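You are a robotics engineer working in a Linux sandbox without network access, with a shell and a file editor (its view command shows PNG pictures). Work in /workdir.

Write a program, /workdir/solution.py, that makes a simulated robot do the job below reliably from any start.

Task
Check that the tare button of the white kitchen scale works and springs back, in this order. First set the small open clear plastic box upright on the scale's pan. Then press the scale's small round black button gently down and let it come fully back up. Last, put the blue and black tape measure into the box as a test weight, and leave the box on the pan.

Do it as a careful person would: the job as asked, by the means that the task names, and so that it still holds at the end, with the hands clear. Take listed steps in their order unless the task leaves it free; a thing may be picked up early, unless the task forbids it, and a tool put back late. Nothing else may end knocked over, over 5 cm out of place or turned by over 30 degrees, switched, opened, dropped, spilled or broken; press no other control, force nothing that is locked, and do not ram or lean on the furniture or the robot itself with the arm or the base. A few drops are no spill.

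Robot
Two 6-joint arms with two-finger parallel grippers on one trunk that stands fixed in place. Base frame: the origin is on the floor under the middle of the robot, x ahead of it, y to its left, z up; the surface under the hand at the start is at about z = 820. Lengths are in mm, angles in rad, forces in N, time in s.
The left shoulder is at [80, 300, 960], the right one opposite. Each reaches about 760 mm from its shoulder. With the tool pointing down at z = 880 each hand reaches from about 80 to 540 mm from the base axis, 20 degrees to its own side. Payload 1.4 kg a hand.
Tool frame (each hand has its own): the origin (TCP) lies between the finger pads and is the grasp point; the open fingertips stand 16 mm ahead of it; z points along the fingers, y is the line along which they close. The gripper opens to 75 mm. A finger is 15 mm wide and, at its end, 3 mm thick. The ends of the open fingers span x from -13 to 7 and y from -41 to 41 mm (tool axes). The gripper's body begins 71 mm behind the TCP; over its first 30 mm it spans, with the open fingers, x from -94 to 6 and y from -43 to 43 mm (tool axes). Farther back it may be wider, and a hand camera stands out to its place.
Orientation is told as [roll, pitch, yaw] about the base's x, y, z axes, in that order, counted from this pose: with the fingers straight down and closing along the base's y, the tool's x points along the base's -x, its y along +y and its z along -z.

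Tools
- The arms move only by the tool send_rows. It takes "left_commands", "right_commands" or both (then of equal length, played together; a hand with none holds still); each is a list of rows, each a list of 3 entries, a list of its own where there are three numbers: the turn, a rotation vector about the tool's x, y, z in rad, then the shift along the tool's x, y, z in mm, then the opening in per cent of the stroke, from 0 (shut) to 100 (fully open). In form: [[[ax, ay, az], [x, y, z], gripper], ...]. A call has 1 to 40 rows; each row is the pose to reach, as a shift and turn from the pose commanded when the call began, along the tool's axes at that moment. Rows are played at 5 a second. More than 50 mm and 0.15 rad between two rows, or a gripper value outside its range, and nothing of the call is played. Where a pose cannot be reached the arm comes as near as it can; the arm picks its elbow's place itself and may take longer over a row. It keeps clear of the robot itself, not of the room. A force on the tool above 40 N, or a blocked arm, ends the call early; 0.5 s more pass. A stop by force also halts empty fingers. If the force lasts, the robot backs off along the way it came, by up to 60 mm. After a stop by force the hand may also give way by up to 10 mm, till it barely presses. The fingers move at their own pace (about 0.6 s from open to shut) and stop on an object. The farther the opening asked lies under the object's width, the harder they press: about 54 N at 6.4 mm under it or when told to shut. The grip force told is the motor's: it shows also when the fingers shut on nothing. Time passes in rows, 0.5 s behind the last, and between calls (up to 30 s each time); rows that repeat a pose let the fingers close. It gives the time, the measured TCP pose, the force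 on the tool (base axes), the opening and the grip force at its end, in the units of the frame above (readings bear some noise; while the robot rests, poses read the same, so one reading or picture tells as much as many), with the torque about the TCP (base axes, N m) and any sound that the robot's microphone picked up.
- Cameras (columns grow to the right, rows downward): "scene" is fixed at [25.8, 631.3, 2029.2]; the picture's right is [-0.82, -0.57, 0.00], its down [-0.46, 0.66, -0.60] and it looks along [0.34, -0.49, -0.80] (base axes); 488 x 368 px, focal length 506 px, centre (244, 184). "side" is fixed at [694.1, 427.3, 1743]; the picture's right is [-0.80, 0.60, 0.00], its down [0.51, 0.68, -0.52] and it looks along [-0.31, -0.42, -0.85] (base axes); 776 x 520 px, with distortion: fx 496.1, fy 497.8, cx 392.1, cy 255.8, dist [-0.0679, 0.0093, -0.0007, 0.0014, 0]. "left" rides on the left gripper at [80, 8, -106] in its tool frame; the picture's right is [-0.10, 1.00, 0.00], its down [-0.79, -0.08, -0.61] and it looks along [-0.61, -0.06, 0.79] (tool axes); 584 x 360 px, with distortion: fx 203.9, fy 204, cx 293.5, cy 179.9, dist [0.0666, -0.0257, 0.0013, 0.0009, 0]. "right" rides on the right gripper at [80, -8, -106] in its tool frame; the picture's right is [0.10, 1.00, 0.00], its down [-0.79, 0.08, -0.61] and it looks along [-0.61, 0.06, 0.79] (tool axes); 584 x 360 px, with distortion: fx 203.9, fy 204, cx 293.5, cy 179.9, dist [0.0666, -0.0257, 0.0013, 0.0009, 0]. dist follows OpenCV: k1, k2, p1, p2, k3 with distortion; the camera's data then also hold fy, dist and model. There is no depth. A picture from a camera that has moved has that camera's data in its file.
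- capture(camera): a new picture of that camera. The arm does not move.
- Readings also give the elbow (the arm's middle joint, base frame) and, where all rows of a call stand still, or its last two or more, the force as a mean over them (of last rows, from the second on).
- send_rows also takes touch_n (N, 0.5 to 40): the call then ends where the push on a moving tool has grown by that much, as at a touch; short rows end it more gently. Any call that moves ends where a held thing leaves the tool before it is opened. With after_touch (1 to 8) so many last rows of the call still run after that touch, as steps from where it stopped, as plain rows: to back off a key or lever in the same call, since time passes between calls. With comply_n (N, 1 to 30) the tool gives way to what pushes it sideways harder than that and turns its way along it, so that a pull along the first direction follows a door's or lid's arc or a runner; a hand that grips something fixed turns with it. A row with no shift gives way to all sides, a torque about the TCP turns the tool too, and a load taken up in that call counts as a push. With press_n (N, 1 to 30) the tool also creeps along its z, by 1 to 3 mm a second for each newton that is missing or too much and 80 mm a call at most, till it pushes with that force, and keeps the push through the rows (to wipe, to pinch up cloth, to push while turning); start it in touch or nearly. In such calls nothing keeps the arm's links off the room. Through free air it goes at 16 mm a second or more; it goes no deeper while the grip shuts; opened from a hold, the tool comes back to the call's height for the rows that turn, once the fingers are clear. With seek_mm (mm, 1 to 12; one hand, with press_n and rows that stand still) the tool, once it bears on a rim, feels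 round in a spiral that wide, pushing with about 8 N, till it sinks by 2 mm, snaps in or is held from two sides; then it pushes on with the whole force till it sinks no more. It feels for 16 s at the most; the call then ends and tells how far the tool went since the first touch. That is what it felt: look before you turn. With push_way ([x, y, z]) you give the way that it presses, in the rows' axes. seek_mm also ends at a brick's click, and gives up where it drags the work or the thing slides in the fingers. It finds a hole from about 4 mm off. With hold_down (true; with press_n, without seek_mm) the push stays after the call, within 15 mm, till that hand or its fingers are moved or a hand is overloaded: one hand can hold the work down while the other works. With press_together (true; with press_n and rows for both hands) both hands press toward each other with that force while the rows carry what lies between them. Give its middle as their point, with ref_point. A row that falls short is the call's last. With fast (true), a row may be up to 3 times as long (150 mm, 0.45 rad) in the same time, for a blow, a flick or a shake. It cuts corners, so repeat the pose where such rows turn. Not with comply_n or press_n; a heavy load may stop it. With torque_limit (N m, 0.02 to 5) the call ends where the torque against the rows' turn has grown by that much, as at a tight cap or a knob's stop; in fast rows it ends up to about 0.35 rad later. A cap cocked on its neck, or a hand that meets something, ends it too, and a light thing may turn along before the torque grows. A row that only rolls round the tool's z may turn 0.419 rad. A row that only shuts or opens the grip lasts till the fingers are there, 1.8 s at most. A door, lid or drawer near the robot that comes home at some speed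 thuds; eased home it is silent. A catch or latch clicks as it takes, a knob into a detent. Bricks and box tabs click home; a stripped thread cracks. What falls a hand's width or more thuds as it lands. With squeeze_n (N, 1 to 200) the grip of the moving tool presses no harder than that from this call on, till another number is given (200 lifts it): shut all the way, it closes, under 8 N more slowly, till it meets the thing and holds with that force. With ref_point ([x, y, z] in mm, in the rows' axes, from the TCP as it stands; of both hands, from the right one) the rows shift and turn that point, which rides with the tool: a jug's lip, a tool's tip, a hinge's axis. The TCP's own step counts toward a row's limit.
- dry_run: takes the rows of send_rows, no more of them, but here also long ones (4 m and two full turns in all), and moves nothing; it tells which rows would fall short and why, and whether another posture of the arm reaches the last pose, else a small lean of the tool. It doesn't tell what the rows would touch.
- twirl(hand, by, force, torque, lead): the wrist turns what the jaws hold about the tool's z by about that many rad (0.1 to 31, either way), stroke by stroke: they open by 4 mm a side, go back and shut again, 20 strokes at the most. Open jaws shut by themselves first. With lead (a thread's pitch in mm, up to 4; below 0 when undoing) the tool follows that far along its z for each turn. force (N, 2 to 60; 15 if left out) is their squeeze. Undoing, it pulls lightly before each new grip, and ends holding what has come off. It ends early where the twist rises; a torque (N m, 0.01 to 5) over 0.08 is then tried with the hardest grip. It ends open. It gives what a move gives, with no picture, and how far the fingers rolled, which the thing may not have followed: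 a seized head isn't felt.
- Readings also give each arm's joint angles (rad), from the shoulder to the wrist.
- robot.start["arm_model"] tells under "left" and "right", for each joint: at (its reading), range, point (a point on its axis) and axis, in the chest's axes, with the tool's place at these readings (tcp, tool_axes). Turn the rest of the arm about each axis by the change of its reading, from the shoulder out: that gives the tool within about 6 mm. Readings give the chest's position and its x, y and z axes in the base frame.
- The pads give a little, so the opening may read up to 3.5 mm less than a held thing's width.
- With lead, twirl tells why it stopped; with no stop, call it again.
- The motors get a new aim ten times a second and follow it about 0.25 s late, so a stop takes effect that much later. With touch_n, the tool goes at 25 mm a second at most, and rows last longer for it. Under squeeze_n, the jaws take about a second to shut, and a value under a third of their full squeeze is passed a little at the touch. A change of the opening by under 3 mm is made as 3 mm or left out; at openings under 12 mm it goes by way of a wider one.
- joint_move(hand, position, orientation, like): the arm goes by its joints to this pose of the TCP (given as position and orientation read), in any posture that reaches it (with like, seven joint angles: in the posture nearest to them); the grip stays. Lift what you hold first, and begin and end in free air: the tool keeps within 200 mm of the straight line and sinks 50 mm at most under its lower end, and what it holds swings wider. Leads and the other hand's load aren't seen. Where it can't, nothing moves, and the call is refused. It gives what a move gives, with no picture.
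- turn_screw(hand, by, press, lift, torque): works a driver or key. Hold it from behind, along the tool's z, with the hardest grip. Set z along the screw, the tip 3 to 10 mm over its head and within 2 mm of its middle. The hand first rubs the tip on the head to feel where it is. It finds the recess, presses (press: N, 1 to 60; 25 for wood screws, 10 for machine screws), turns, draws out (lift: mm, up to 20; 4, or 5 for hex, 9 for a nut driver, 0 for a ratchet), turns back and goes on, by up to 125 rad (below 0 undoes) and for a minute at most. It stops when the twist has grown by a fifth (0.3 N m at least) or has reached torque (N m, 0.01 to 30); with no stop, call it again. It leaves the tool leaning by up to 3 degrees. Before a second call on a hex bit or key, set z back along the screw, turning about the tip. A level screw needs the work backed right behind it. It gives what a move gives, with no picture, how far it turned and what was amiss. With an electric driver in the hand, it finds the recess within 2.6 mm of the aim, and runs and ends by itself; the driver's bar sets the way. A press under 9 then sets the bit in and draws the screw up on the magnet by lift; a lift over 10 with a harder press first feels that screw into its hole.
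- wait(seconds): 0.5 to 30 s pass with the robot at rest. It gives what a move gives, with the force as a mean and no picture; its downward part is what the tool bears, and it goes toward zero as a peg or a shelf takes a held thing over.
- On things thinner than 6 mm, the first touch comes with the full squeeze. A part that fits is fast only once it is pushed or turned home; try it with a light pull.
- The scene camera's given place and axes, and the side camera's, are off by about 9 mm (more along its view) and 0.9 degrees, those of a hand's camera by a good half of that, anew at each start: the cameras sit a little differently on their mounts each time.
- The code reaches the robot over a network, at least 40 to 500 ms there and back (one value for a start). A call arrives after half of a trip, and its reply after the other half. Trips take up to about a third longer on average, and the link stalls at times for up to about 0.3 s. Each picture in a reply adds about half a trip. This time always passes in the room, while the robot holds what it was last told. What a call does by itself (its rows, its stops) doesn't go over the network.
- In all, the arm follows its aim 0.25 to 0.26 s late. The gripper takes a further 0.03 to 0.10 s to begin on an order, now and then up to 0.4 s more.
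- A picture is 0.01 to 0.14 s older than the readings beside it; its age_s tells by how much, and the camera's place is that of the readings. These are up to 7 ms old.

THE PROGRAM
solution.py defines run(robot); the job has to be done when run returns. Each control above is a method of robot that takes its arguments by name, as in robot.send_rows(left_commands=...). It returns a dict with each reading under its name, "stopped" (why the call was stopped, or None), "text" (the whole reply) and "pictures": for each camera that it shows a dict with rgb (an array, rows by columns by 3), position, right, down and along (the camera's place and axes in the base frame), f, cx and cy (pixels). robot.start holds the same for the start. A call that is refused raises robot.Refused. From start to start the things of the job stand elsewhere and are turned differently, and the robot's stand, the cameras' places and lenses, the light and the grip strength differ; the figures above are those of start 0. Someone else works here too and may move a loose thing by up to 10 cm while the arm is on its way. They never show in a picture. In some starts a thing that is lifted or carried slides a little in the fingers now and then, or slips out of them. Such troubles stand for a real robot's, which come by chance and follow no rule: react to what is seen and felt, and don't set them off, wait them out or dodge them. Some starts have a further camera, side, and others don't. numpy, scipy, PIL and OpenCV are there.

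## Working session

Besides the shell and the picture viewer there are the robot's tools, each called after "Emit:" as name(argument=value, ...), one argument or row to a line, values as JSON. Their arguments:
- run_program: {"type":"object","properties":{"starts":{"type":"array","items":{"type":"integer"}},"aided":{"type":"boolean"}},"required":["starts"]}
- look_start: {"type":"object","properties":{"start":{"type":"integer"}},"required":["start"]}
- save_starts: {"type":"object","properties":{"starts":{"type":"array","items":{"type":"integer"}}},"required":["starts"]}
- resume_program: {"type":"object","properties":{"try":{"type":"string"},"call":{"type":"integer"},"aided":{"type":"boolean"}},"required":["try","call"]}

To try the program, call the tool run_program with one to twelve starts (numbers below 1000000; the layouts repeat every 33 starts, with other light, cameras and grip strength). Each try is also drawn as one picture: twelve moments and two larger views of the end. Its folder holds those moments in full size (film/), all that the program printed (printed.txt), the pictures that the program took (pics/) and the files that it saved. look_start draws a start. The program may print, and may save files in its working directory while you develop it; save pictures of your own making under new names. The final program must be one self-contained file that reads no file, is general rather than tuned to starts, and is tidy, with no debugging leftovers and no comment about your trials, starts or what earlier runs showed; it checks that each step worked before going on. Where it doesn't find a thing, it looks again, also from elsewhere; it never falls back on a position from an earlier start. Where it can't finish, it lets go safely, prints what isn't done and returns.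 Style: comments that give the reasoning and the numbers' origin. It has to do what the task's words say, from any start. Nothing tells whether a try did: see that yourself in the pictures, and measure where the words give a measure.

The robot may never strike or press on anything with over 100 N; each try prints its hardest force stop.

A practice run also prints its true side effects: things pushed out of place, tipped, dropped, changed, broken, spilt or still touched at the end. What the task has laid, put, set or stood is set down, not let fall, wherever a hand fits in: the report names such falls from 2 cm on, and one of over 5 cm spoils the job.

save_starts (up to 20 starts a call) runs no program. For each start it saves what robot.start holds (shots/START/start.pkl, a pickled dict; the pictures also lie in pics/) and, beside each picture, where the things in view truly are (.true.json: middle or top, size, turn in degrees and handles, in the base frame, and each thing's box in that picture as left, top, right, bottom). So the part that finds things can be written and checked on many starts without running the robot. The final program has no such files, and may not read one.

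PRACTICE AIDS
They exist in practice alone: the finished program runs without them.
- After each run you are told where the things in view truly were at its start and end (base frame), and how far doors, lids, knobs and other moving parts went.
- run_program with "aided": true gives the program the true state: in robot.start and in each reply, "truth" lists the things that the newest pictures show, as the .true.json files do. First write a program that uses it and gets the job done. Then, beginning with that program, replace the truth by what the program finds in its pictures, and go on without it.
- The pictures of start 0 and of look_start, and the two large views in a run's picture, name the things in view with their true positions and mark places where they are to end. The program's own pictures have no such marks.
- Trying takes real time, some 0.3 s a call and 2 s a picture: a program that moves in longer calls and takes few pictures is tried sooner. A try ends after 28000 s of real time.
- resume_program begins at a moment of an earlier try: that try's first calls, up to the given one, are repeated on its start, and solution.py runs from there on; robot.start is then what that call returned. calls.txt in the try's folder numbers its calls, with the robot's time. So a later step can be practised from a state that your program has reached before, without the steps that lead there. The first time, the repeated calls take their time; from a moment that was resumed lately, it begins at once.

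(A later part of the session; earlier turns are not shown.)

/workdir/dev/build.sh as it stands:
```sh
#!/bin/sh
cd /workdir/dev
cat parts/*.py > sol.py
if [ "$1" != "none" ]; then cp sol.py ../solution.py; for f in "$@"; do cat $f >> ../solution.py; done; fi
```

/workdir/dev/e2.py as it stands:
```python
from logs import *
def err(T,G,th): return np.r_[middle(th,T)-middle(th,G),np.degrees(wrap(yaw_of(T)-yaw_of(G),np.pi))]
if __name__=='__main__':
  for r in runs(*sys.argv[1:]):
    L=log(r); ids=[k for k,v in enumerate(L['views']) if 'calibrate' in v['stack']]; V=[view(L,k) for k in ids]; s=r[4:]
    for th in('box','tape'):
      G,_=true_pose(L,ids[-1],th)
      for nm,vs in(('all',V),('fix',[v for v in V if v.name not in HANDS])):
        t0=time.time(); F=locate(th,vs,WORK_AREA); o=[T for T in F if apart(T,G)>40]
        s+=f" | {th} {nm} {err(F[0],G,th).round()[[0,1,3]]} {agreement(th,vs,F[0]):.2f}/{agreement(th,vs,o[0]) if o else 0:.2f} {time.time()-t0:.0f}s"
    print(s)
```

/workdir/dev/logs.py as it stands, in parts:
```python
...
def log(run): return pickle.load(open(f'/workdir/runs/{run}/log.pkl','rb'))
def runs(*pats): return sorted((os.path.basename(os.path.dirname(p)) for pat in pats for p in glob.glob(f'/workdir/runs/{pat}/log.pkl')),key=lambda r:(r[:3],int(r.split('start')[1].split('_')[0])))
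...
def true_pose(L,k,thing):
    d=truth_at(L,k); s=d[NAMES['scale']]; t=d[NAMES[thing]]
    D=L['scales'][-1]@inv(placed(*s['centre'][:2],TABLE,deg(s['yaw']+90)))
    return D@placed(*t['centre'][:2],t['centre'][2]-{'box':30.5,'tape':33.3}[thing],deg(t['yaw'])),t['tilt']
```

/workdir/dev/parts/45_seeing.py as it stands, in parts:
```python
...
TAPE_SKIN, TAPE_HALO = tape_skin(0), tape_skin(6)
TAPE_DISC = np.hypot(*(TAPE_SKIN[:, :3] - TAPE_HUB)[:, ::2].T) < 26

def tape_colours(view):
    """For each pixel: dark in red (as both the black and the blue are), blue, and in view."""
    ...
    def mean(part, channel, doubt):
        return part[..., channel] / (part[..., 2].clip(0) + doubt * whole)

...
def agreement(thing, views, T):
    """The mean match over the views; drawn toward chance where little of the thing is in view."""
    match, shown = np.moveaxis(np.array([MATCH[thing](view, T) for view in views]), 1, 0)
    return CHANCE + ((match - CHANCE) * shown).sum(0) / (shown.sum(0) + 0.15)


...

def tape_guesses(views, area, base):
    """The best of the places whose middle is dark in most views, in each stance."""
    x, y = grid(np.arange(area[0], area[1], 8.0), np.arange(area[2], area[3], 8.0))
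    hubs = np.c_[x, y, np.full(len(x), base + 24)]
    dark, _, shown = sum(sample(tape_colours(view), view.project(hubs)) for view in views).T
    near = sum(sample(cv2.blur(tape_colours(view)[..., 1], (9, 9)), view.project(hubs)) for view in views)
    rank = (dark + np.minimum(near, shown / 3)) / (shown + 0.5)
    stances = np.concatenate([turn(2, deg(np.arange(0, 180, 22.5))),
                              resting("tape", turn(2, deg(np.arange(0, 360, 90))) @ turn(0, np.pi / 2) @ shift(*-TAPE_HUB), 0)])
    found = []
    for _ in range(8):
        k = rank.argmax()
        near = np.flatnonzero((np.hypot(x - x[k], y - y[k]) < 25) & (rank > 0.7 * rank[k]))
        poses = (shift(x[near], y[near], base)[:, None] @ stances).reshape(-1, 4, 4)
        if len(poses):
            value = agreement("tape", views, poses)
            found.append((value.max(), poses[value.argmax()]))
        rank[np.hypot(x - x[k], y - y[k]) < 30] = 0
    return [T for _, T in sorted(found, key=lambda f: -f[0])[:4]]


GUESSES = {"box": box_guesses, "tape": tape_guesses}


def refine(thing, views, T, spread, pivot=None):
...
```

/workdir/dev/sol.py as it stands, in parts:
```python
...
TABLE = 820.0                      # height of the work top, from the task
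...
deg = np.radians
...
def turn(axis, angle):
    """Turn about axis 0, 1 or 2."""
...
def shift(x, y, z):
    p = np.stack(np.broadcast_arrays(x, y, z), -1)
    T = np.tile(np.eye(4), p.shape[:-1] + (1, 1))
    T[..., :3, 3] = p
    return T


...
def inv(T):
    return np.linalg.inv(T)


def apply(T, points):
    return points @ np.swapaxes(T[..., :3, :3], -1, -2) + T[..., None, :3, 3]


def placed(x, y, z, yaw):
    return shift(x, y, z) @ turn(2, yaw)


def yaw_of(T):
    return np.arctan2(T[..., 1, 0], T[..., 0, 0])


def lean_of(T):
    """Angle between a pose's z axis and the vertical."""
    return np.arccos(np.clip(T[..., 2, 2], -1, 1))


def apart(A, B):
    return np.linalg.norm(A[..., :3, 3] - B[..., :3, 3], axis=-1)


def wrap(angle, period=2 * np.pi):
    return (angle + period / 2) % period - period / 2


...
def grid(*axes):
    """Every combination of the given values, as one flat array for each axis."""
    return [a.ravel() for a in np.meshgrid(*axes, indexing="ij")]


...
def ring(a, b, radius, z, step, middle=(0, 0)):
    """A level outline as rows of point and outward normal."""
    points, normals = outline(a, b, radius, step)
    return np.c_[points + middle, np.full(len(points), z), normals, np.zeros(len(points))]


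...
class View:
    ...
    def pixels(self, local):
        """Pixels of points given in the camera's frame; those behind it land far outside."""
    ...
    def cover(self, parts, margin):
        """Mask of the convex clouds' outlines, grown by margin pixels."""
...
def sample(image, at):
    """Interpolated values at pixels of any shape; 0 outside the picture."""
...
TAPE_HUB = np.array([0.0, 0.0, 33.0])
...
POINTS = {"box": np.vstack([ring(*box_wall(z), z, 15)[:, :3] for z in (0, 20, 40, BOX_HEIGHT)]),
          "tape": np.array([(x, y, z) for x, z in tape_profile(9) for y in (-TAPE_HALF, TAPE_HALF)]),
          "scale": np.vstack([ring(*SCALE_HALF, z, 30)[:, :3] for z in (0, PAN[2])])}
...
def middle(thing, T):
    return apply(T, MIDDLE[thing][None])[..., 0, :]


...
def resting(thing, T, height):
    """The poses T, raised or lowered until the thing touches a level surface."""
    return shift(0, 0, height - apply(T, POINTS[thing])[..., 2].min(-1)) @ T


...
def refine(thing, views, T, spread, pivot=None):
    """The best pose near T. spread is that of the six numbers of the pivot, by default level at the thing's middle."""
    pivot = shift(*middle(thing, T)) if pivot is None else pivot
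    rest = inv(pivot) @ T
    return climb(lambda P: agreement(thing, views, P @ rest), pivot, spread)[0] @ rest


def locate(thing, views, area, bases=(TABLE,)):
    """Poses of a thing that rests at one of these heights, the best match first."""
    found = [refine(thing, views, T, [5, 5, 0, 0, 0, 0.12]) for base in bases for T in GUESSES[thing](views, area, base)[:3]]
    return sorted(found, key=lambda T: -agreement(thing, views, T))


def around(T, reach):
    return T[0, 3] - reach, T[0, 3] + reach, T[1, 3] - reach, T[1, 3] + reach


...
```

```bash
cd /workdir/dev; python - <<'E'
s=open('parts/45_seeing.py').read()
i=s.index('def tape_guesses'); j=s.index('GUESSES = {')
s=s[:i]+'''def tape_guesses(views, area, base):
    """The best stances at those places that are dark, with some blue, and light all round."""
    x, y = grid(np.arange(area[0], area[1], 8.0), np.arange(area[2], area[3], 8.0))
    circle = ring(1, 1, 1, 0, 0.75)[:, :3]
    rank = shown = 0
    for view in views:
        hubs = apply(inv(view.T), np.c_[x, y, np.full(len(x), base + 26)])
        core, round_it = (sample(tape_colours(view), view.pixels(hubs[:, None] + radius * circle)) for radius in (15, 55))
        rank = rank + (core[..., 0].mean(1) + 0.3 * core[..., 1].max(1) - 0.8 * core[..., 1].mean(1) ** 2
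                       - round_it[..., 0].sum(1) / (round_it[..., 2].sum(1) + 0.1)) * core[..., 2].mean(1)
        shown = shown + core[..., 2].mean(1)
    rank = rank / (shown + 0.5)
    found = []
    for _ in range(8):
        k = rank.argmax()
        near = np.hypot(x - x[k], y - y[k])
        poses = (shift(x[near < 13], y[near < 13], base)[:, None] @ TAPE_STANCES).reshape(-1, 4, 4)
        value = agreement("tape", views, poses)
        found.append((value.max(), poses[value.argmax()]))
        rank[near < 30] = -np.inf
    return [T for _, T in sorted(found, key=lambda f: -f[0])]


'''+s[j:]
s=s.replace('''TAPE_DISC =''','''TAPE_STANCES = np.concatenate([  # standing, or lying on a face
    turn(2, deg(np.arange(0, 180, 22.5))),
    resting("tape", turn(2, deg(np.arange(0, 360, 45))) @ turn(0, np.pi / 2) @ shift(*-TAPE_HUB), 0)])
TAPE_DISC =''')
s=s.replace('(shown.sum(0) + 0.15)','(shown.sum(0) + 0.4)')
open('parts/45_seeing.py','w').write(s)
E
./build.sh none; python e2.py '005*' '006*'
```

```text
start0 | box all [-1. -0.  1.] 0.60/0.00 5s | box fix [-0. -1.  0.] 0.66/0.00 1s | tape all [-0.  0. -2.] 0.86/0.57 6s | tape fix [ 7. -6. 40.] 0.56/0.51 1s
start1 | box all [-1. -1.  1.] 0.63/0.47 4s | box fix [ 0. -1.  0.] 0.59/0.49 1s | tape all [-1. -2. -6.] 0.75/0.00 6s | tape fix [2. 1. 8.] 0.65/0.55 1s
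start2 | box all [ 0. -0.  3.] 0.65/0.46 4s | box fix [3. 0. 4.] 0.54/0.41 1s | tape all [-1. -1. -0.] 0.75/0.00 6s | tape fix [ 0.  4. -4.] 0.73/0.45 1s
start3 | box all [-2. -1. -0.] 0.63/0.00 5s | box fix [-1. -2.  0.] 0.65/0.00 1s | tape all [-1. -1.  1.] 0.72/0.00 6s | tape fix [ 1.  2. -4.] 0.59/0.43 1s
start4 | box all [-1. -2. -0.] 0.60/0.47 5s | box fix [ 1. -4.  1.] 0.62/0.35 1s | tape all [-2. -1.  2.] 0.87/0.44 6s | tape fix [172. 116.  -2.] 0.65/0.65 1s
start5 | box all [ 1. -3.  1.] 0.65/0.43 4s | box fix [ 1. -4.  2.] 0.67/0.00 1s | tape all [-1. -2. -2.] 0.78/0.53 6s | tape fix [-1.  1.  0.] 0.71/0.52 1s
start6 | box all [ 2. -2. -0.] 0.64/0.49 4s | box fix [ 1. -2. -0.] 0.60/0.00 1s | tape all [1. 1. 2.] 0.89/0.00 6s | tape fix [2. 1. 2.] 0.83/0.00 1s
start7 | box all [ 0. -1. -0.] 0.60/0.42 4s | box fix [ 0. -1.  1.] 0.63/0.00 1s | tape all [-2. -2. -4.] 0.84/0.00 5s | tape fix [-1. -0. -3.] 0.73/0.53 1s
start8 | box all [ 0. -2.  1.] 0.65/0.56 4s | box fix [ 1. -3.  0.] 0.70/0.00 1s | tape all [-1. -1.  3.] 0.78/0.49 6s | tape fix [ 5. -0. 23.] 0.66/0.61 1s
start9 | box all [-1.  0. -0.] 0.57/0.42 4s | box fix [-2.  0. -1.] 0.56/0.33 1s | tape all [ 1. -0. -1.] 0.76/0.45 6s | tape fix [ 3.  2. -0.] 0.75/0.53 1s
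start10 | box all [-1. -2.  1.] 0.63/0.45 4s | box fix [ 1. -3.  2.] 0.56/0.40 1s | tape all [-1. -1.  2.] 0.82/0.49 6s | tape fix [ 2.  2. -1.] 0.71/0.57 1s
start11 | box all [-1. -2. -0.] 0.58/0.48 4s | box fix [-0. -1. -1.] 0.55/0.37 1s | tape all [-1. -0. -5.] 0.71/0.43 6s | tape fix [-1.  1. -1.] 0.69/0.51 1s
start12 | box all [ 0. -1.  0.] 0.61/0.41 4s | box fix [1. 0. 0.] 0.54/0.00 1s | tape all [ 0. -0. -2.] 0.89/0.00 6s | tape fix [ 1.  3. -3.] 0.70/0.64 1s
start13 | box all [-2. -1. -1.] 0.57/0.48 4s | box fix [ 2. -0. -1.] 0.60/0.00 0s | tape all [-1. -2.  0.] 0.81/0.45 5s | tape fix [ 7.  2. -7.] 0.56/0.53 1s
start14 | box all [ 0. -1.  0.] 0.58/0.00 5s | box fix [ 8. -2.  2.] 0.52/0.39 1s | tape all [-1. -2. -0.] 0.82/0.56 7s | tape fix [-3.  9. -3.] 0.57/0.52 1s
```

```bash
cd /workdir/dev; cat > e3.py <<'E'
from e2 import *
import collections
R=collections.defaultdict(list); rng=np.random.default_rng(1)
for r in runs(*sys.argv[1:]):
    L=log(r); N=[n.split() for n in L['notes']]
    ref=[(int(n[1]),n[2],n[3]) for n in N if n[0]=='refine']
    finds=[k for k,v in enumerate(L['views']) if '_find' in v['stack']]; finds=list(zip(finds[::2],finds[1::2])); names=[n[1] for n in N if n[0]=='find']
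    for (a,b),th in zip(finds,names):
        G,_=true_pose(L,b,th); vs=[view(L,a),view(L,b)]; on=G[2,3]>TABLE+10
        F=locate(th,vs,around(G,130),(TABLE,TABLE+(18 if th=='box' else 22))); o=[T for T in F if apart(T,G)>30 and np.linalg.norm(middle(th,T)-middle(th,G))>30]
        R[th+' find'+'P'*int(on)].append((r,*err(F[0],G,th),agreement(th,vs,F[0]),agreement(th,vs,o[0]) if o else 0))
    for th in('box','tape'):
        tk=[k for k,f,t in ref if f=='take' and t==th][-3:]
        if len(tk)<3: continue
        for nm,k in zip(('hover','48','grasp'),tk):
            G,_=true_pose(L,k,th); vs=[view(L,k)]
            if nm=='hover': F=locate(th,vs,around(G,120)); o=[T for T in F if np.linalg.norm(middle(th,T)-middle(th,G))>30]; T=F[0]
            else: T=refine(th,vs,G@placed(*rng.normal(size=2)*3,0,.03),[4,4,0,0,0,.06]); o=[refine(th,vs,G@placed(25,25,0,0),[4,4,0,0,0,.06])]
            R[th+' '+nm].append((r,*err(T,G,th),agreement(th,vs,T),agreement(th,vs,o[0]) if o else 0))
        mv=[k for k,f,t in ref if f=='move' and t==th]; tool=L['views'][tk[-1]]['tools'][L['views'][tk[-1]]['name']]; held=inv(tool)@true_pose(L,tk[-1],th)[0]
        for nm,k in zip(('lift','carried'),mv):
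            G,tilt=true_pose(L,k,th); vs=[view(L,k)]; P=L['views'][k]['tools'][vs[0].name]
            if abs(wrap(yaw_of(G)-yaw_of(P@held)))>1.5: G=G@turn(2,np.pi)
            T=refine(th,vs,P@held,[8,1.5,8,.04,.1,.03],P); gone=refine(th,vs,P@shift(0,30,25)@held,[3,1.5,3,.02,.05,.02],P)
            e=err(T,G,th); e[3]=np.degrees(lean_of(T))-tilt; R[th+' '+nm].append((r,*e,agreement(th,vs,T),agreement(th,vs,gone)))
    k=mv[1]; G,_=true_pose(L,k,'box'); v=view(L,k); rec=L['views'][k]; h=v.name; P=rec['tools'][h]
    v.free*=1-v.cover([apply(true_pose(L,k,'tape')[0],POINTS['tape'])],8)
    F=locate('box',[v],around(G,100),(TABLE+18,)); o=[T for T in F if apart(T,G)>30]; R['box under tape'].append((r,*err(F[0],G,'box'),agreement('box',[v],F[0]),agreement('box',[v],o[0]) if o else 0))
np.set_printoptions(precision=2)
for g,rows in R.items():
    A=np.array([x[1:] for x in rows],float); bad=[x[0][9:] for x in rows if np.abs(x[1:4]).max()>7]
    print(f"{g:15s} n{len(A)} med|e|",np.median(abs(A[:,:4]),0).round(1),'max',abs(A[:,:4]).max(0).round(1),f'score {A[:,4].min():.2f}/{np.median(A[:,4]):.2f} false {np.median(A[:,5]):.2f}/{A[:,5].max():.2f}',bad)
E
python e3.py '006*'
```

```text
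tape find       n24 med|e| [1.7 1.9 0.3 1.7] max [10.4  7.  22.3 80.3] score 0.61/0.74 false 0.00/0.48 ['3', '3', '5']
box find        n12 med|e| [3.  2.6 0.5 0.3] max [4.1 5.4 0.5 1.1] score 0.61/0.71 false 0.17/0.53 []
box findP       n12 med|e| [1.4 0.9 0.5 1.1] max [4.  4.2 0.5 2.4] score 0.51/0.59 false 0.38/0.56 []
tape findP      n11 med|e| [1.  0.8 0.3 1.7] max [2.3 3.  0.3 6.5] score 0.74/0.82 false 0.43/0.61 []
box hover       n12 med|e| [2.7 1.8 0.5 0.7] max [59.5 87.   0.5 46.7] score 0.46/0.60 false 0.44/0.50 ['4', '5']
box 48          n12 med|e| [1.9 3.7 0.  0.4] max [10.4  6.3  0.   5.8] score 0.43/0.57 false 0.25/0.54 ['4']
box grasp       n12 med|e| [0.7 3.5 0.  0.8] max [5.3 6.5 0.  9.9] score 0.34/0.44 false 0.30/0.44 []
box lift        n12 med|e| [3.5 4.1 3.6 2.3] max [ 5.6 10.5 19.4  9.1] score 0.38/0.47 false 0.33/0.47 ['5', '8', '12']
box carried     n12 med|e| [1.9 2.3 4.8 1.4] max [10.8 17.7 14.4  6.4] score 0.35/0.49 false 0.34/0.41 ['3', '5', '9', '11']
tape hover      n12 med|e| [ 4.8  2.9  0.3 10.8] max [21.5 46.7  0.3 20.1] score 0.45/0.65 false 0.45/0.68 ['6', '10', '14']
tape 48         n12 med|e| [2.5 2.5 0.  8.2] max [12.4  8.8  0.  15.1] score 0.42/0.62 false 0.31/0.62 ['3', '8', '12']
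tape grasp      n12 med|e| [3.8 3.7 0.  6.1] max [10.5  6.9  0.  11.6] score 0.48/0.72 false 0.32/0.45 ['3', '7', '8', '9']
tape lift       n12 med|e| [2.6 3.8 3.8 6.4] max [ 8.  14.4 13.5 11.7] score 0.69/0.74 false 0.21/0.35 ['3', '5', '6', '10', '13', '14']
tape carried    n12 med|e| [4.6 2.5 3.2 6.9] max [12.9  8.3 15.6 19.1] score 0.49/0.75 false 0.15/0.46 ['3', '6', '7', '11', '13', '14']
box under tape  n12 med|e| [3.2 3.4 0.5 1.9] max [13.4 11.9  0.5  4. ] score 0.41/0.48 false 0.37/0.45 ['5', '11', '12']
```

```bash
cd /workdir/dev; ls; ls parts; wc -l parts/*; cat build.sh
```

```text
aided.py
build.sh
calviews.pkl
common.py
e1.py
e2.py
e3.py
kin.py
log.py
logs.py
m0.png
m1.png
m2.png
m3.png
moved.py
parts
res.pkl
s0.png
s1.png
s2.png
s5.png
sol.py
t1.py
t10.py
t11.py
t12.py
t13.py
t2.py
t3.py
t4.py
t5.py
t6.py
t7.py
t8.py
t9.py
views.pkl
vis0.py
z.png
z2.png
10_base.py
20_shapes.py
30_scale.py
40_things.py
45_seeing.py
50_plans.py
60_rig.py
70_job.py
  168 parts/10_base.py
  186 parts/20_shapes.py
  158 parts/30_scale.py
   63 parts/40_things.py
  140 parts/45_seeing.py
  161 parts/50_plans.py
  116 parts/60_rig.py
  136 parts/70_job.py
 1128 total
#!/bin/sh
cd /workdir/dev
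cat parts/*.py > sol.py
if [ "$1" != "none" ]; then cp sol.py ../solution.py; for f in "$@"; do cat $f >> ../solution.py; done; fi
```

```bash
cd /workdir/dev; cat parts/10_base.py parts/20_shapes.py
```

```text
import collections
import itertools

import cv2
import numpy as np
from scipy.optimize import least_squares
from scipy.spatial.transform import Rotation

HANDS = ("left", "right")
TABLE = 820.0                      # height of the work top, from the task
STROKE = 75.0                      # opening of a gripper at 100 per cent
UP = np.array([0.0, 0.0, 1.0])
DOWN = np.diag([-1.0, 1.0, -1.0])  # tool axes at roll = pitch = yaw = 0
deg = np.radians


class Setback(Exception):
    """This attempt at a step has failed; the text says how."""


class GiveUp(Exception):
    """The job cannot be finished; the text says why."""


# ---------------------------------------------------------------- poses
# A pose is a 4 x 4 matrix in mm. Most helpers take whole arrays of them, so
# that thousands of candidates can be judged at once.

def turn(axis, angle):
    """Turn about axis 0, 1 or 2."""
    angle = np.asarray(angle, float)
    i, j = (axis + 1) % 3, (axis + 2) % 3
    T = np.tile(np.eye(4), angle.shape + (1, 1))
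    T[..., i, i] = T[..., j, j] = np.cos(angle)
    T[..., j, i] = np.sin(angle)
    T[..., i, j] = -np.sin(angle)
    return T


def shift(x, y, z):
    p = np.stack(np.broadcast_arrays(x, y, z), -1)
    T = np.tile(np.eye(4), p.shape[:-1] + (1, 1))
    T[..., :3, 3] = p
    return T


def pose(R, p):
    T = np.eye(4)
    T[:3, :3], T[:3, 3] = R, p
    return T


def nudge(x):
    """Pose of six numbers: a shift, then a rotation vector."""
    return pose(Rotation.from_rotvec(x[3:]).as_matrix(), x[:3])


def six(T):
    """Inverse of nudge."""
    return np.concatenate([T[..., :3, 3], Rotation.from_matrix(T[..., :3, :3]).as_rotvec()], -1)


def inv(T):
    return np.linalg.inv(T)


def apply(T, points):
    return points @ np.swapaxes(T[..., :3, :3], -1, -2) + T[..., None, :3, 3]


def placed(x, y, z, yaw):
    return shift(x, y, z) @ turn(2, yaw)


def yaw_of(T):
    return np.arctan2(T[..., 1, 0], T[..., 0, 0])


def lean_of(T):
    """Angle between a pose's z axis and the vertical."""
    return np.arccos(np.clip(T[..., 2, 2], -1, 1))


def apart(A, B):
    return np.linalg.norm(A[..., :3, 3] - B[..., :3, 3], axis=-1)


def wrap(angle, period=2 * np.pi):
    return (angle + period / 2) % period - period / 2


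def pointing(tilt, side=0.0):
    """Tool turned from straight down: tips ahead (+x) by tilt, then sideways."""
    return turn(0, side) @ turn(1, -np.asarray(tilt)) @ pose(DOWN, 0)


def grid(*axes):
    """Every combination of the given values, as one flat array for each axis."""
    return [a.ravel() for a in np.meshgrid(*axes, indexing="ij")]


def between(A, B, share):
    """Poses on the straight way from A to B."""
    step = six(inv(A) @ B)
    return np.array([A @ nudge(step * s) for s in share])


# ---------------------------------------------------------------- arms
# Link lengths and joint ranges are those of robot.start["arm_model"], brought
# to the upright zero posture. The left arm mirrors the right one.

SIDE = {"left": -1, "right": 1}
UPPER_ARM, FOREARM, FOREARM_BEND = 264.0, np.hypot(245, 60), np.arctan2(60, 245)
WRIST_LINK = 74.0
WRIST_TO_TCP = np.array([44.0, 0.0, 166.3])
JOINT_LOW = np.array([-2.58, -1.53, 0.04, -1.53, 0.04, -2.05])
JOINT_HIGH = np.array([3.01, 2.05, 3.05, 1.53, 3.10, 2.05])


def shoulder(hand):
    """Where the arm's upright first axis passes the shoulder's height."""
    return np.array([60.0, -300.0 * SIDE[hand], 960.0])


def chain(hand, q):
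    """Frames of shoulder, elbow, forearm's end, wrist and tool at joint angles q."""
    s = SIDE[hand]
    top = shift(*shoulder(hand)) @ turn(2, s * q[..., 0]) @ shift(20.0, 0, 0)
    elbow = top @ turn(1, q[..., 1]) @ shift(0, 0, UPPER_ARM)
    fore = elbow @ turn(1, q[..., 2]) @ shift(-60.0, 0, 245.0)
    wrist = fore @ turn(1, q[..., 3]) @ shift(0, 0, WRIST_LINK)
    tool = wrist @ turn(0, s * (q[..., 4] - np.pi / 2)) @ turn(2, s * q[..., 5]) @ shift(*WRIST_TO_TCP)
    return top, elbow, fore, wrist, tool


def forward(hand, q):
    return chain(hand, q)[-1]


def inverse(hand, T):
    """Joint angles (elbow up) for tool poses. Beyond reach the elbow comes out straight."""
    s = SIDE[hand]
    wrist = T[..., :3, 3] - T[..., :3, :3] @ WRIST_TO_TCP - shoulder(hand)
    swing = np.arctan2(wrist[..., 1], wrist[..., 0])
    M = turn(2, -swing) @ T
    pitch = np.arctan2(M[..., 0, 2], M[..., 2, 2]) % (2 * np.pi)
    out = np.hypot(wrist[..., 0], wrist[..., 1]) - 20 - WRIST_LINK * np.sin(pitch)
    up = wrist[..., 2] - WRIST_LINK * np.cos(pitch)
    bend = np.arccos(np.clip((out ** 2 + up ** 2 - UPPER_ARM ** 2 - FOREARM ** 2)
                             / (2 * UPPER_ARM * FOREARM), -1, 1))
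    q2 = np.arctan2(out, up) - np.arctan2(FOREARM * np.sin(bend), UPPER_ARM + FOREARM * np.cos(bend))
    q3 = bend + FOREARM_BEND
    return np.stack([s * swing, q2, q3, pitch - q2 - q3,
                     np.pi / 2 - s * np.arcsin(np.clip(M[..., 1, 2], -1, 1)),
                     s * np.arctan2(M[..., 1, 0], M[..., 1, 1])], -1)


def joint_room(q):
    """Least angle left to a joint's end or to a stretched elbow; below 0 is out of reach."""
    room = np.minimum(q - JOINT_LOW, JOINT_HIGH - q).min(-1)
    return np.minimum(room, q[..., 2] - FOREARM_BEND - 0.2)


def read_pose(reply, hand):
    R = Rotation.from_euler("xyz", reply[hand + "_orientation"]).as_matrix() @ DOWN
    return pose(R, reply[hand + "_position"])


# ---------------------------------------------------------------- shapes
# Each thing has its own frame, with the origin under its middle on the surface
# that it stands on and x along its long side.

def outline(a, b, radius, step):
    """Points and outward normals round a rounded rectangle of half sides a and b."""
    points, normals = [], []
    for k, corner in enumerate([(1, 1), (-1, 1), (-1, -1), (1, -1)]):
        count = int(radius * np.pi / 2 / step + 0.5)
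        for share in (np.arange(count) + 0.5) / max(count, 1):
            n = np.array([np.cos((k + share) * np.pi / 2), np.sin((k + share) * np.pi / 2)])
            points.append(np.multiply(corner, [a - radius, b - radius]) + radius * n)
            normals.append(n)
        n = np.array([(0, 1), (-1, 0), (0, -1), (1, 0)][k], float)
        half = (a, b)[k % 2] - radius
        count = int(2 * half / step + 0.5)
        for share in (np.arange(count) + 0.5) / max(count, 1):
            points.append(n * [a, b] + np.array([-n[1], n[0]]) * half * (2 * share - 1))
            normals.append(n)
    return np.array(points), np.array(normals)


def ring(a, b, radius, z, step, middle=(0, 0)):
    """A level outline as rows of point and outward normal."""
    points, normals = outline(a, b, radius, step)
    return np.c_[points + middle, np.full(len(points), z), normals, np.zeros(len(points))]


def block(xs, ys, zs):
    return np.array(list(itertools.product(xs, ys, zs)), float)


# A finger is a wedge: its edge on the camera's side is straight, the other
# slants by 42 degrees. Rows: tool z, from x, to x, thickness. The end is as
# the task gives it; the rest is measured from the hand cameras' pictures.
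FINGER = [(16, -6, 7, 3), (8, -13, 7, 5), (0, -20, 7, 8), (-10, -29, 7, 12), (-20, -38, 7, 15),
          (-31, -48, 7, 19), (-42, -58, 7, 22), (-60, -90, 8, 23), (-71, -90, 8, 23)]
BODY = block((-94, -60, -25, 8), (-45, 0, 45), (-58, -101))
WRIST = block((-76, -12), (-32, 32), (-101, -150, -200))
STALK = np.vstack([block((15, 45), (-10, 10), (-105, -120)), block((70, 102), (-22, 22), (-98, -130))])


def finger(sign, opening):
    return np.array([(x, sign * (opening / 2 + y), z) for z, x0, x1, thick in FINGER
                     for x in (x0, (x0 + x1) / 2, x1) for y in (0, thick)], float)


def hand_points(opening):
    return np.vstack([finger(1, opening), finger(-1, opening), BODY, WRIST, STALK])


def arm_parts(hand, q, opening):
    """The arm as convex clouds in the base frame; the first three are what its own camera sees."""
    frames = chain(hand, q)
    parts = [apply(frames[-1], p) for p in (finger(1, opening), finger(-1, opening), BODY, WRIST, STALK)]
    # The links are some 80 mm thick; the wrist's motor stands out 110 mm ahead.
    link = np.vstack([45 * np.eye(3), -45 * np.eye(3), block((-26, 26), (-26, 26), (-26, 26))])
    parts += [np.vstack([apply(a, link), apply(b, link)]) for a, b in zip(frames[:3], frames[1:4])]
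    return parts + [apply(frames[3], block((-110, 0), (-35, 35), (-45, 35)))]


# ---------------------------------------------------------------- pictures

class View:
    """A picture with its camera's pose T (x right, y down, z along the view)."""

    def __init__(self, name, picture):
        self.name = name
        self.rgb = np.asarray(picture["rgb"])
        self.grey = cv2.cvtColor(self.rgb, cv2.COLOR_RGB2GRAY).astype(np.float32)
        axes = np.array([picture["right"], picture["down"], picture["along"]], float).T
        self.given = self.T = pose(Rotation.from_matrix(axes).as_matrix(), picture["position"])
        self.focal = (picture["f"], picture.get("fy") or picture["f"])
        self.centre = (picture["cx"], picture["cy"])
        self.dist = np.zeros(5) if picture.get("dist") is None else np.array(picture["dist"], float)
        self.free = np.ones_like(self.grey)
        self.joints = self.opening = None
        self.cache = {}

    def pixels(self, local):
        """Pixels of points given in the camera's frame; those behind it land far outside."""
        z = np.maximum(local[..., 2], 1e-3)
        x, y = local[..., 0] / z, local[..., 1] / z
        k1, k2, p1, p2, k3 = self.dist
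        r2 = np.minimum(x * x + y * y, 3.5)  # beyond the picture's corner the polynomial folds back
        radial = 1 + r2 * (k1 + r2 * (k2 + r2 * k3))
        u = x * radial + 2 * p1 * x * y + p2 * (r2 + 2 * np.minimum(x * x, r2))
        v = y * radial + 2 * p2 * x * y + p1 * (r2 + 2 * np.minimum(y * y, r2))
        return np.clip(np.stack([u, v], -1) * self.focal + self.centre, -5000, 5000)

    def project(self, points):
        return self.pixels(apply(inv(self.T), points))

    def cover(self, parts, margin):
        """Mask of the convex clouds' outlines, grown by margin pixels."""
        mask = np.zeros(self.grey.shape, np.uint8)
        for part in parts:
            local = apply(inv(self.T), part)
            local = local[local[:, 2] > 15]
            if len(local) > 2:
                cv2.fillConvexPoly(mask, cv2.convexHull(self.pixels(local).round().astype(np.int32)), 1)
        return cv2.dilate(mask, cv2.getStructuringElement(cv2.MORPH_ELLIPSE, (2 * margin + 1,) * 2))

    def hide(self, parts, margin):
        """Marks what the clouds cover, and the picture's border, as telling nothing."""
        self.free = 1 - self.cover(parts, margin).astype(np.float32)
        self.free[:2] = self.free[-2:] = self.free[:, :2] = self.free[:, -2:] = 0
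        self.cache.clear()

    def slope(self, blur):
        """Gradient of the grey picture per pixel, and 0 where the robot is in the way."""
        if blur not in self.cache:
            soft = cv2.GaussianBlur(self.grey, (0, 0), blur)
            self.cache[blur] = np.dstack([cv2.Sobel(soft, -1, *d) / 8 * self.free for d in ((1, 0), (0, 1))])
        return self.cache[blur]

    def edges(self, to_camera, model):
        """Pixels and outward unit normals in the picture of a ring model's rows."""
        points, out = model[:, :3], model[:, 3:6]
        at = self.pixels(apply(to_camera, points))
        along = self.pixels(apply(to_camera, points + np.cross(UP, out))) - at
        normal = along[..., ::-1] * [1, -1] / (np.linalg.norm(along, axis=-1, keepdims=True) + 1e-9)
        outward = self.pixels(apply(to_camera, points + out)) - at
        return at, normal * np.sign((outward * normal).sum(-1, keepdims=True))


def sample(image, at):
    """Interpolated values at pixels of any shape; 0 outside the picture."""
    flat = at.reshape(-1, 2).astype(np.float32)
    rows = np.zeros((-(-len(flat) // 512) * 512, 2), np.float32)  # OpenCV wants a map with short sides
    rows[:len(flat)] = flat
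    values = cv2.remap(image, rows.reshape(-1, 512, 2), None, cv2.INTER_LINEAR, borderValue=0)
    return values.reshape((-1,) + image.shape[2:])[:len(flat)].reshape(at.shape[:-1] + image.shape[2:])


def sweep(views, model, respond, area, step, yaws, base=TABLE):
    """The best standing poses of a ring model within area (x0, x1, y0, y1).

    respond(view, pixels, normals) tells how well an edge of the model's kind is
    seen there. It is worked out once for each height and direction on a level
    grid, so that every pose costs only a sum of shifted copies.
    """
    pad = int(np.linalg.norm(model[:, :2], axis=1).max() / step) + 2
    xs = np.arange(area[0] - pad * step, area[1] + pad * step, step)
    ys = np.arange(area[2] - pad * step, area[3] + pad * step, step)
    X, Y = np.meshgrid(xs, ys, indexing="ij")
    ways = 24
    layers = {z: np.zeros((ways,) + X.shape, np.float32) for z in set(model[:, 2])}
    for view, (z, layer) in itertools.product(views, layers.items()):
        points = np.dstack([X, Y, np.full_like(X, base + z)])
        at = view.project(points)
        du, dv = (view.project(points + d) - at for d in np.eye(3)[:2])
        for k in range(ways):
            along = dv * np.cos(2 * np.pi * k / ways) - du * np.sin(2 * np.pi * k / ways)
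            normal = along[..., ::-1] * [-1, 1] / (np.linalg.norm(along, axis=-1, keepdims=True) + 1e-9)
            layer[k] += cv2.dilate(respond(view, at, normal).astype(np.float32), np.ones((2, 2)))
    nx, ny = len(xs) - 2 * pad, len(ys) - 2 * pad
    score = np.zeros((len(yaws), nx, ny), np.float32)
    for total, yaw in zip(score, yaws):
        cells = np.ceil(apply(turn(2, yaw), model[:, :3])[:, :2] / step).astype(int) + pad
        way = np.round((np.arctan2(model[:, 4], model[:, 3]) + yaw) * ways / 2 / np.pi).astype(int) % ways
        for (i, j), k, z in zip(cells, way, model[:, 2]):
            total += layers[z][k, i:i + nx, j:j + ny]
    best, found = score.max(0), []
    for _ in range(5):
        i, j = np.unravel_index(best.argmax(), best.shape)
        found.append(placed(xs[i + pad], ys[j + pad], base, yaws[score[:, i, j].argmax()]))
        best[max(i - 4, 0):i + 5, max(j - 4, 0):j + 5] = -np.inf
    return found


def climb(score, T, spread, rounds=9, tries=120):
    """Improves a pose by ever closer samples; spread is that of its six numbers."""
    rng = np.random.default_rng(0)
    spread = np.array(spread, float)
    for _ in range(rounds):
        steps = rng.normal(size=(tries, 6)) * spread
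        steps[0] = 0
        moves = shift(*steps[:, :3].T)
        moves[:, :3, :3] = Rotation.from_rotvec(steps[:, 3:]).as_matrix()
        values = score(T @ moves)
        T, best = T @ moves[values.argmax()], values.max()
        spread *= 0.7
    return T, best
```

```bash
cd /workdir/dev; cat parts/30_scale.py parts/40_things.py
```

```text
# ---------------------------------------------------------------- the scale
# Measured from level views of the scale: a white top of 220 x 170 with a
# bevelled edge, the display and the 18 mm button at its near (-x) end, and the
# pan, 140 x 146, behind them.

SCALE_HALF = (110.0, 85.0, 21.0)
PAN = np.array([18.0, 0.0, 18.0])
BUTTON = np.array([-86.0, -55.0, 21.0])  # middle of its top
SCALE_RIM = ring(*SCALE_HALF, 16.8, 6)
BUTTON_RIM = ring(8.7, 8.7, 8.7, 19.7, 4, BUTTON[:2])
DISPLAY_RIM = ring(12, 30, 0, 18, 5, (-86, 0))
WORK_AREA = (330, 830, -600, 600)  # what the hands can get at on the top


def scale_edges(eye):
    """Edges of the scale seen from eye; their normals point to the brighter side."""
    top, button = SCALE_RIM.copy(), BUTTON_RIM.copy()
    # On the sides that face the camera, the outline is the foot of the white
    # side band, and the foot of the button.
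    for rim, foot in ((top, 13.5), (button, 18.0)):
        rim[((eye - rim[:, :3]) * rim[:, 3:]).sum(1) > 0, 2] = foot
    top[:, 3:] *= -1
    return np.vstack([top, button, DISPLAY_RIM])


def brighter(view, at, normal, blur=1.5):
    """How clearly the picture gets brighter along the normal, up to 1."""
    slope = sample(view.slope(blur), at)
    across = (slope * normal).sum(-1)
    along = np.abs((slope * normal[..., ::-1] * [1, -1]).sum(-1))
    return np.clip((across - along) / 4, -0.3, 1)


def fit_to_scale(view, camera, window=8):
    """Fits the camera's pose in the scale's frame to the scale's edges, from a guess.

    Gives the pose, its covariance and the share of all edge points that agree,
    or None if the scale is not there.
    """
    soft, guess = cv2.GaussianBlur(view.grey, (0, 0), 0.7), camera
    for reach in [w for w in (12, 8, 5, 3, 2, 2) if w <= window]:
        model = scale_edges(camera[:3, 3])
        at, normal = view.edges(inv(camera), model)
        offsets = np.arange(-reach - 0.5, reach + 0.6, 0.25)
        line = at[:, None] + offsets[:, None] * normal[:, None]
        profile = sample(soft, line)
        rise = (profile[:, 4:] - profile[:, :-4]) * (sample(view.free, line[:, 2:-2]) > 0.99)
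        peak = rise.argmax(1)
        ok = (rise.max(1) > 3) & (peak > 0) & (peak < rise.shape[1] - 1) & (sample(view.free, at) > 0.99)
        if ok.sum() < 40:
            return None
        seen, normal, points = (at + offsets[2:-2][peak, None] * normal)[ok], normal[ok], model[ok, :3]

        def misfit(x):
            now = camera @ nudge(x)
            return np.r_[((view.pixels(apply(inv(now), points)) - seen) * normal).sum(1),
                         six(inv(guess) @ now) / [40, 40, 40, 0.1, 0.1, 0.1]]

        result = least_squares(misfit, np.zeros(6), loss="cauchy", f_scale=max(0.4, reach / 4),
                               x_scale=[1, 1, 1, 0.003, 0.003, 0.003], max_nfev=12)
        camera = camera @ nudge(result.x)
    agree = np.zeros(len(model), bool)
    agree[ok] = np.abs(result.fun[:-6]) < 0.8
    visible = sample(view.free, at) > 0.99
    marks = np.arange(len(model)) >= len(SCALE_RIM)
    # Any white oblong has the outline; button and display tell that it is the scale, and which way round.
    if agree.sum() < 0.7 * visible.sum() or agree[marks].sum() < max(10, 0.4 * visible[marks].sum()):
        return None
    return camera, np.linalg.inv(result.jac.T @ result.jac) * 0.3 ** 2, agree.mean()


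def best_fit(fits):
    return max((f for f in fits if f), key=lambda f: f[2], default=None)


def search_scale(view, area=WORK_AREA):
    """The fit of a camera to the scale, wherever that stands."""
    model = scale_edges(np.array([0, 0, 1000]))[::2]
    model[:, 2] = 17
    guesses = sweep([view], model, brighter, area, 4, deg(np.arange(0, 360, 5)))
    return best_fit(fit_to_scale(view, inv(S) @ view.T, 5) for S in guesses[:3])


def match_scale(view, scale, doubt):
    """The fit of a camera to the scale, when the camera's direction may be off by doubt."""
    camera = inv(scale) @ view.T
    steps = np.linspace(-doubt, doubt, 2 * int(doubt / deg(0.6)) + 1)
    a, b, c = grid(steps, steps, np.array([-0.5, 0, 0.5]) * doubt)
    cameras = camera @ turn(0, a) @ turn(1, b) @ turn(2, c)
    score = brighter(view, *view.edges(inv(cameras), scale_edges(camera[:3, 3])[::2]), blur=2.5).sum(1)
    fits = []
    for _ in range(3):
        k = score.argmax()
        fits.append(fit_to_scale(view, cameras[k], 12))
        score[np.hypot(a - a[k], b - b[k]) < deg(1.5)] = -np.inf
    return best_fit(fits)


# ---------------------------------------------------------------- calibration
# The hands truly lie some degrees from where they are read. One offset for each
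# joint and a shift of the hand's camera on its mount explain that to about a
# millimetre, so these are fitted to pictures of the scale, whose shape is known.

JOINT_DOUBT = deg([1.2, 1.5, 1.5, 2.0, 2.5, 3.0])
HAND_CAMERA_DOUBT = np.array([5, 5, 9, *deg([0.4] * 3)])    # the task's figures
FIXED_CAMERA_DOUBT = np.array([9, 9, 15, *deg([0.8] * 3)])
PLAY = np.array([1.2, 1.2, 1.2, *deg([0.25] * 3)])          # backlash: differs from pose to pose


class Calibration:
    def __init__(self, nominal):
        """nominal: each camera's given pose, in its tool's frame if it rides on a hand."""
        self.nominal = nominal
        self.error = {name: np.zeros(12 if name in HANDS else 6) for name in nominal}
        self.scales = []  # one pose for each place at which the scale has stood
        self.fits = []

    def offsets(self, hand):
        return self.error[hand][6:]

    def mount(self, name):
        return self.nominal[name] @ nudge(self.error[name][:6])

    def camera(self, view):
        if view.name not in HANDS:
            return self.mount(view.name)
        return forward(view.name, view.joints + self.offsets(view.name)) @ self.mount(view.name)

    def views(self, name):
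        return [view for view, *_ in self.fits if view.name == name]

    def add(self, view, fit, moved=False):
        camera, covariance, _ = fit
        if view.name in HANDS:
            covariance = covariance + np.diag(PLAY ** 2)
        if moved or not self.scales:
            self.scales.append(view.T @ inv(camera))
        self.fits.append((view, len(self.scales) - 1, inv(camera), inv(np.linalg.cholesky(covariance))))
        self.solve()

    def solve(self):
        names = list(self.error)
        doubt = np.concatenate([np.r_[HAND_CAMERA_DOUBT, JOINT_DOUBT] if n in HANDS else FIXED_CAMERA_DOUBT
                                for n in names])
        cuts = np.cumsum([len(self.error[n]) for n in names])[:-1]

        def misfit(x):
            errors, places = x[:len(doubt)], x[len(doubt):].reshape(-1, 3)
            self.error = dict(zip(names, np.split(errors * doubt, cuts)))
            self.scales = [placed(a, b, TABLE, yaw / 100) for a, b, yaw in places]
            return np.concatenate([weight @ six(back @ inv(self.scales[k]) @ self.camera(view))
                                   for view, k, back, weight in self.fits] + [errors])

        start = np.concatenate([np.concatenate(list(self.error.values())) / doubt]
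                               + [[*S[:2, 3], 100 * yaw_of(S)] for S in self.scales])
        misfit(least_squares(misfit, start, loss="soft_l1", f_scale=2.5, max_nfev=25).x)


# ---------------------------------------------------------------- box and tape measure
# Measured from level views. The box is 162 x 90 x 61 over its rim and tapers to
# a floor of 136 x 68. The tape measure is a D, 68 long and 67 high, 29 thick
# (32 over its clip), with a blue disc on each face.

BOX_HEIGHT = 61.0
BOX_FLOOR = 4.0
BOX_TOP, BOX_FOOT = np.array([78.5, 42.5, 20.0]), np.array([68.0, 34.0, 14.0])  # half sides, corner radius
TAPE_RADIUS, TAPE_HALF = 33.5, 15.0
TAPE_HUB = np.array([0.0, 0.0, 33.0])


def box_wall(z):
    """Half sides and corner radius of the wall at a height."""
    share = np.clip(np.asarray(z) / BOX_HEIGHT, 0, 1)
    return [foot + (top - foot) * share for foot, top in zip(BOX_FOOT, BOX_TOP)]


def tape_profile(count):
    angles = np.linspace(0, np.pi, count)
    arc = np.c_[np.cos(angles), np.sin(angles)] * TAPE_RADIUS + TAPE_HUB[::2]
    return np.vstack([arc, block((-TAPE_RADIUS, TAPE_RADIUS), (0, 16), [0])[:, :2]])


POINTS = {"box": np.vstack([ring(*box_wall(z), z, 15)[:, :3] for z in (0, 20, 40, BOX_HEIGHT)]),
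          "tape": np.array([(x, y, z) for x, z in tape_profile(9) for y in (-TAPE_HALF, TAPE_HALF)]),
          "scale": np.vstack([ring(*SCALE_HALF, z, 30)[:, :3] for z in (0, PAN[2])])}
MIDDLE = {"box": np.array([0, 0, BOX_HEIGHT / 2]), "tape": TAPE_HUB, "scale": PAN * [0, 0, 1]}


def middle(thing, T):
    return apply(T, MIDDLE[thing][None])[..., 0, :]


def rounded(x, y, a, b, radius):
    """Signed distance to a rounded rectangle."""
    dx, dy = np.abs(x) - a + radius, np.abs(y) - b + radius
    return np.hypot(np.maximum(dx, 0), np.maximum(dy, 0)) + np.minimum(np.maximum(dx, dy), 0) - radius


def gap(thing, T, points):
    """Signed distance from points to a thing at pose T."""
    x, y, z = np.moveaxis(apply(inv(T), points), -1, 0)
    if thing == "scale":
        beside, beyond = rounded(x, y, *SCALE_HALF), z - PAN[2]
    elif thing == "box":
        beside, beyond = np.abs(rounded(x, y, *box_wall(z))) - 2, z - BOX_HEIGHT
    else:
        beside, beyond = np.maximum(np.hypot(x, np.maximum(z - TAPE_HUB[2], 0)) - TAPE_RADIUS, -z), np.abs(y) - TAPE_HALF
    return np.hypot(np.maximum(beside, 0), np.maximum(beyond, 0)) + np.minimum(np.maximum(beside, beyond), 0)


def clearance(points, things):
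    """Least distance from each cloud of points to the table and the things."""
    gaps = [gap(thing, T, points) for thing, T in things.items()]
    return np.min(gaps + [points[..., 2] - TABLE], axis=0).min(-1)


def resting(thing, T, height):
    """The poses T, raised or lowered until the thing touches a level surface."""
    return shift(0, 0, height - apply(T, POINTS[thing])[..., 2].min(-1)) @ T
```

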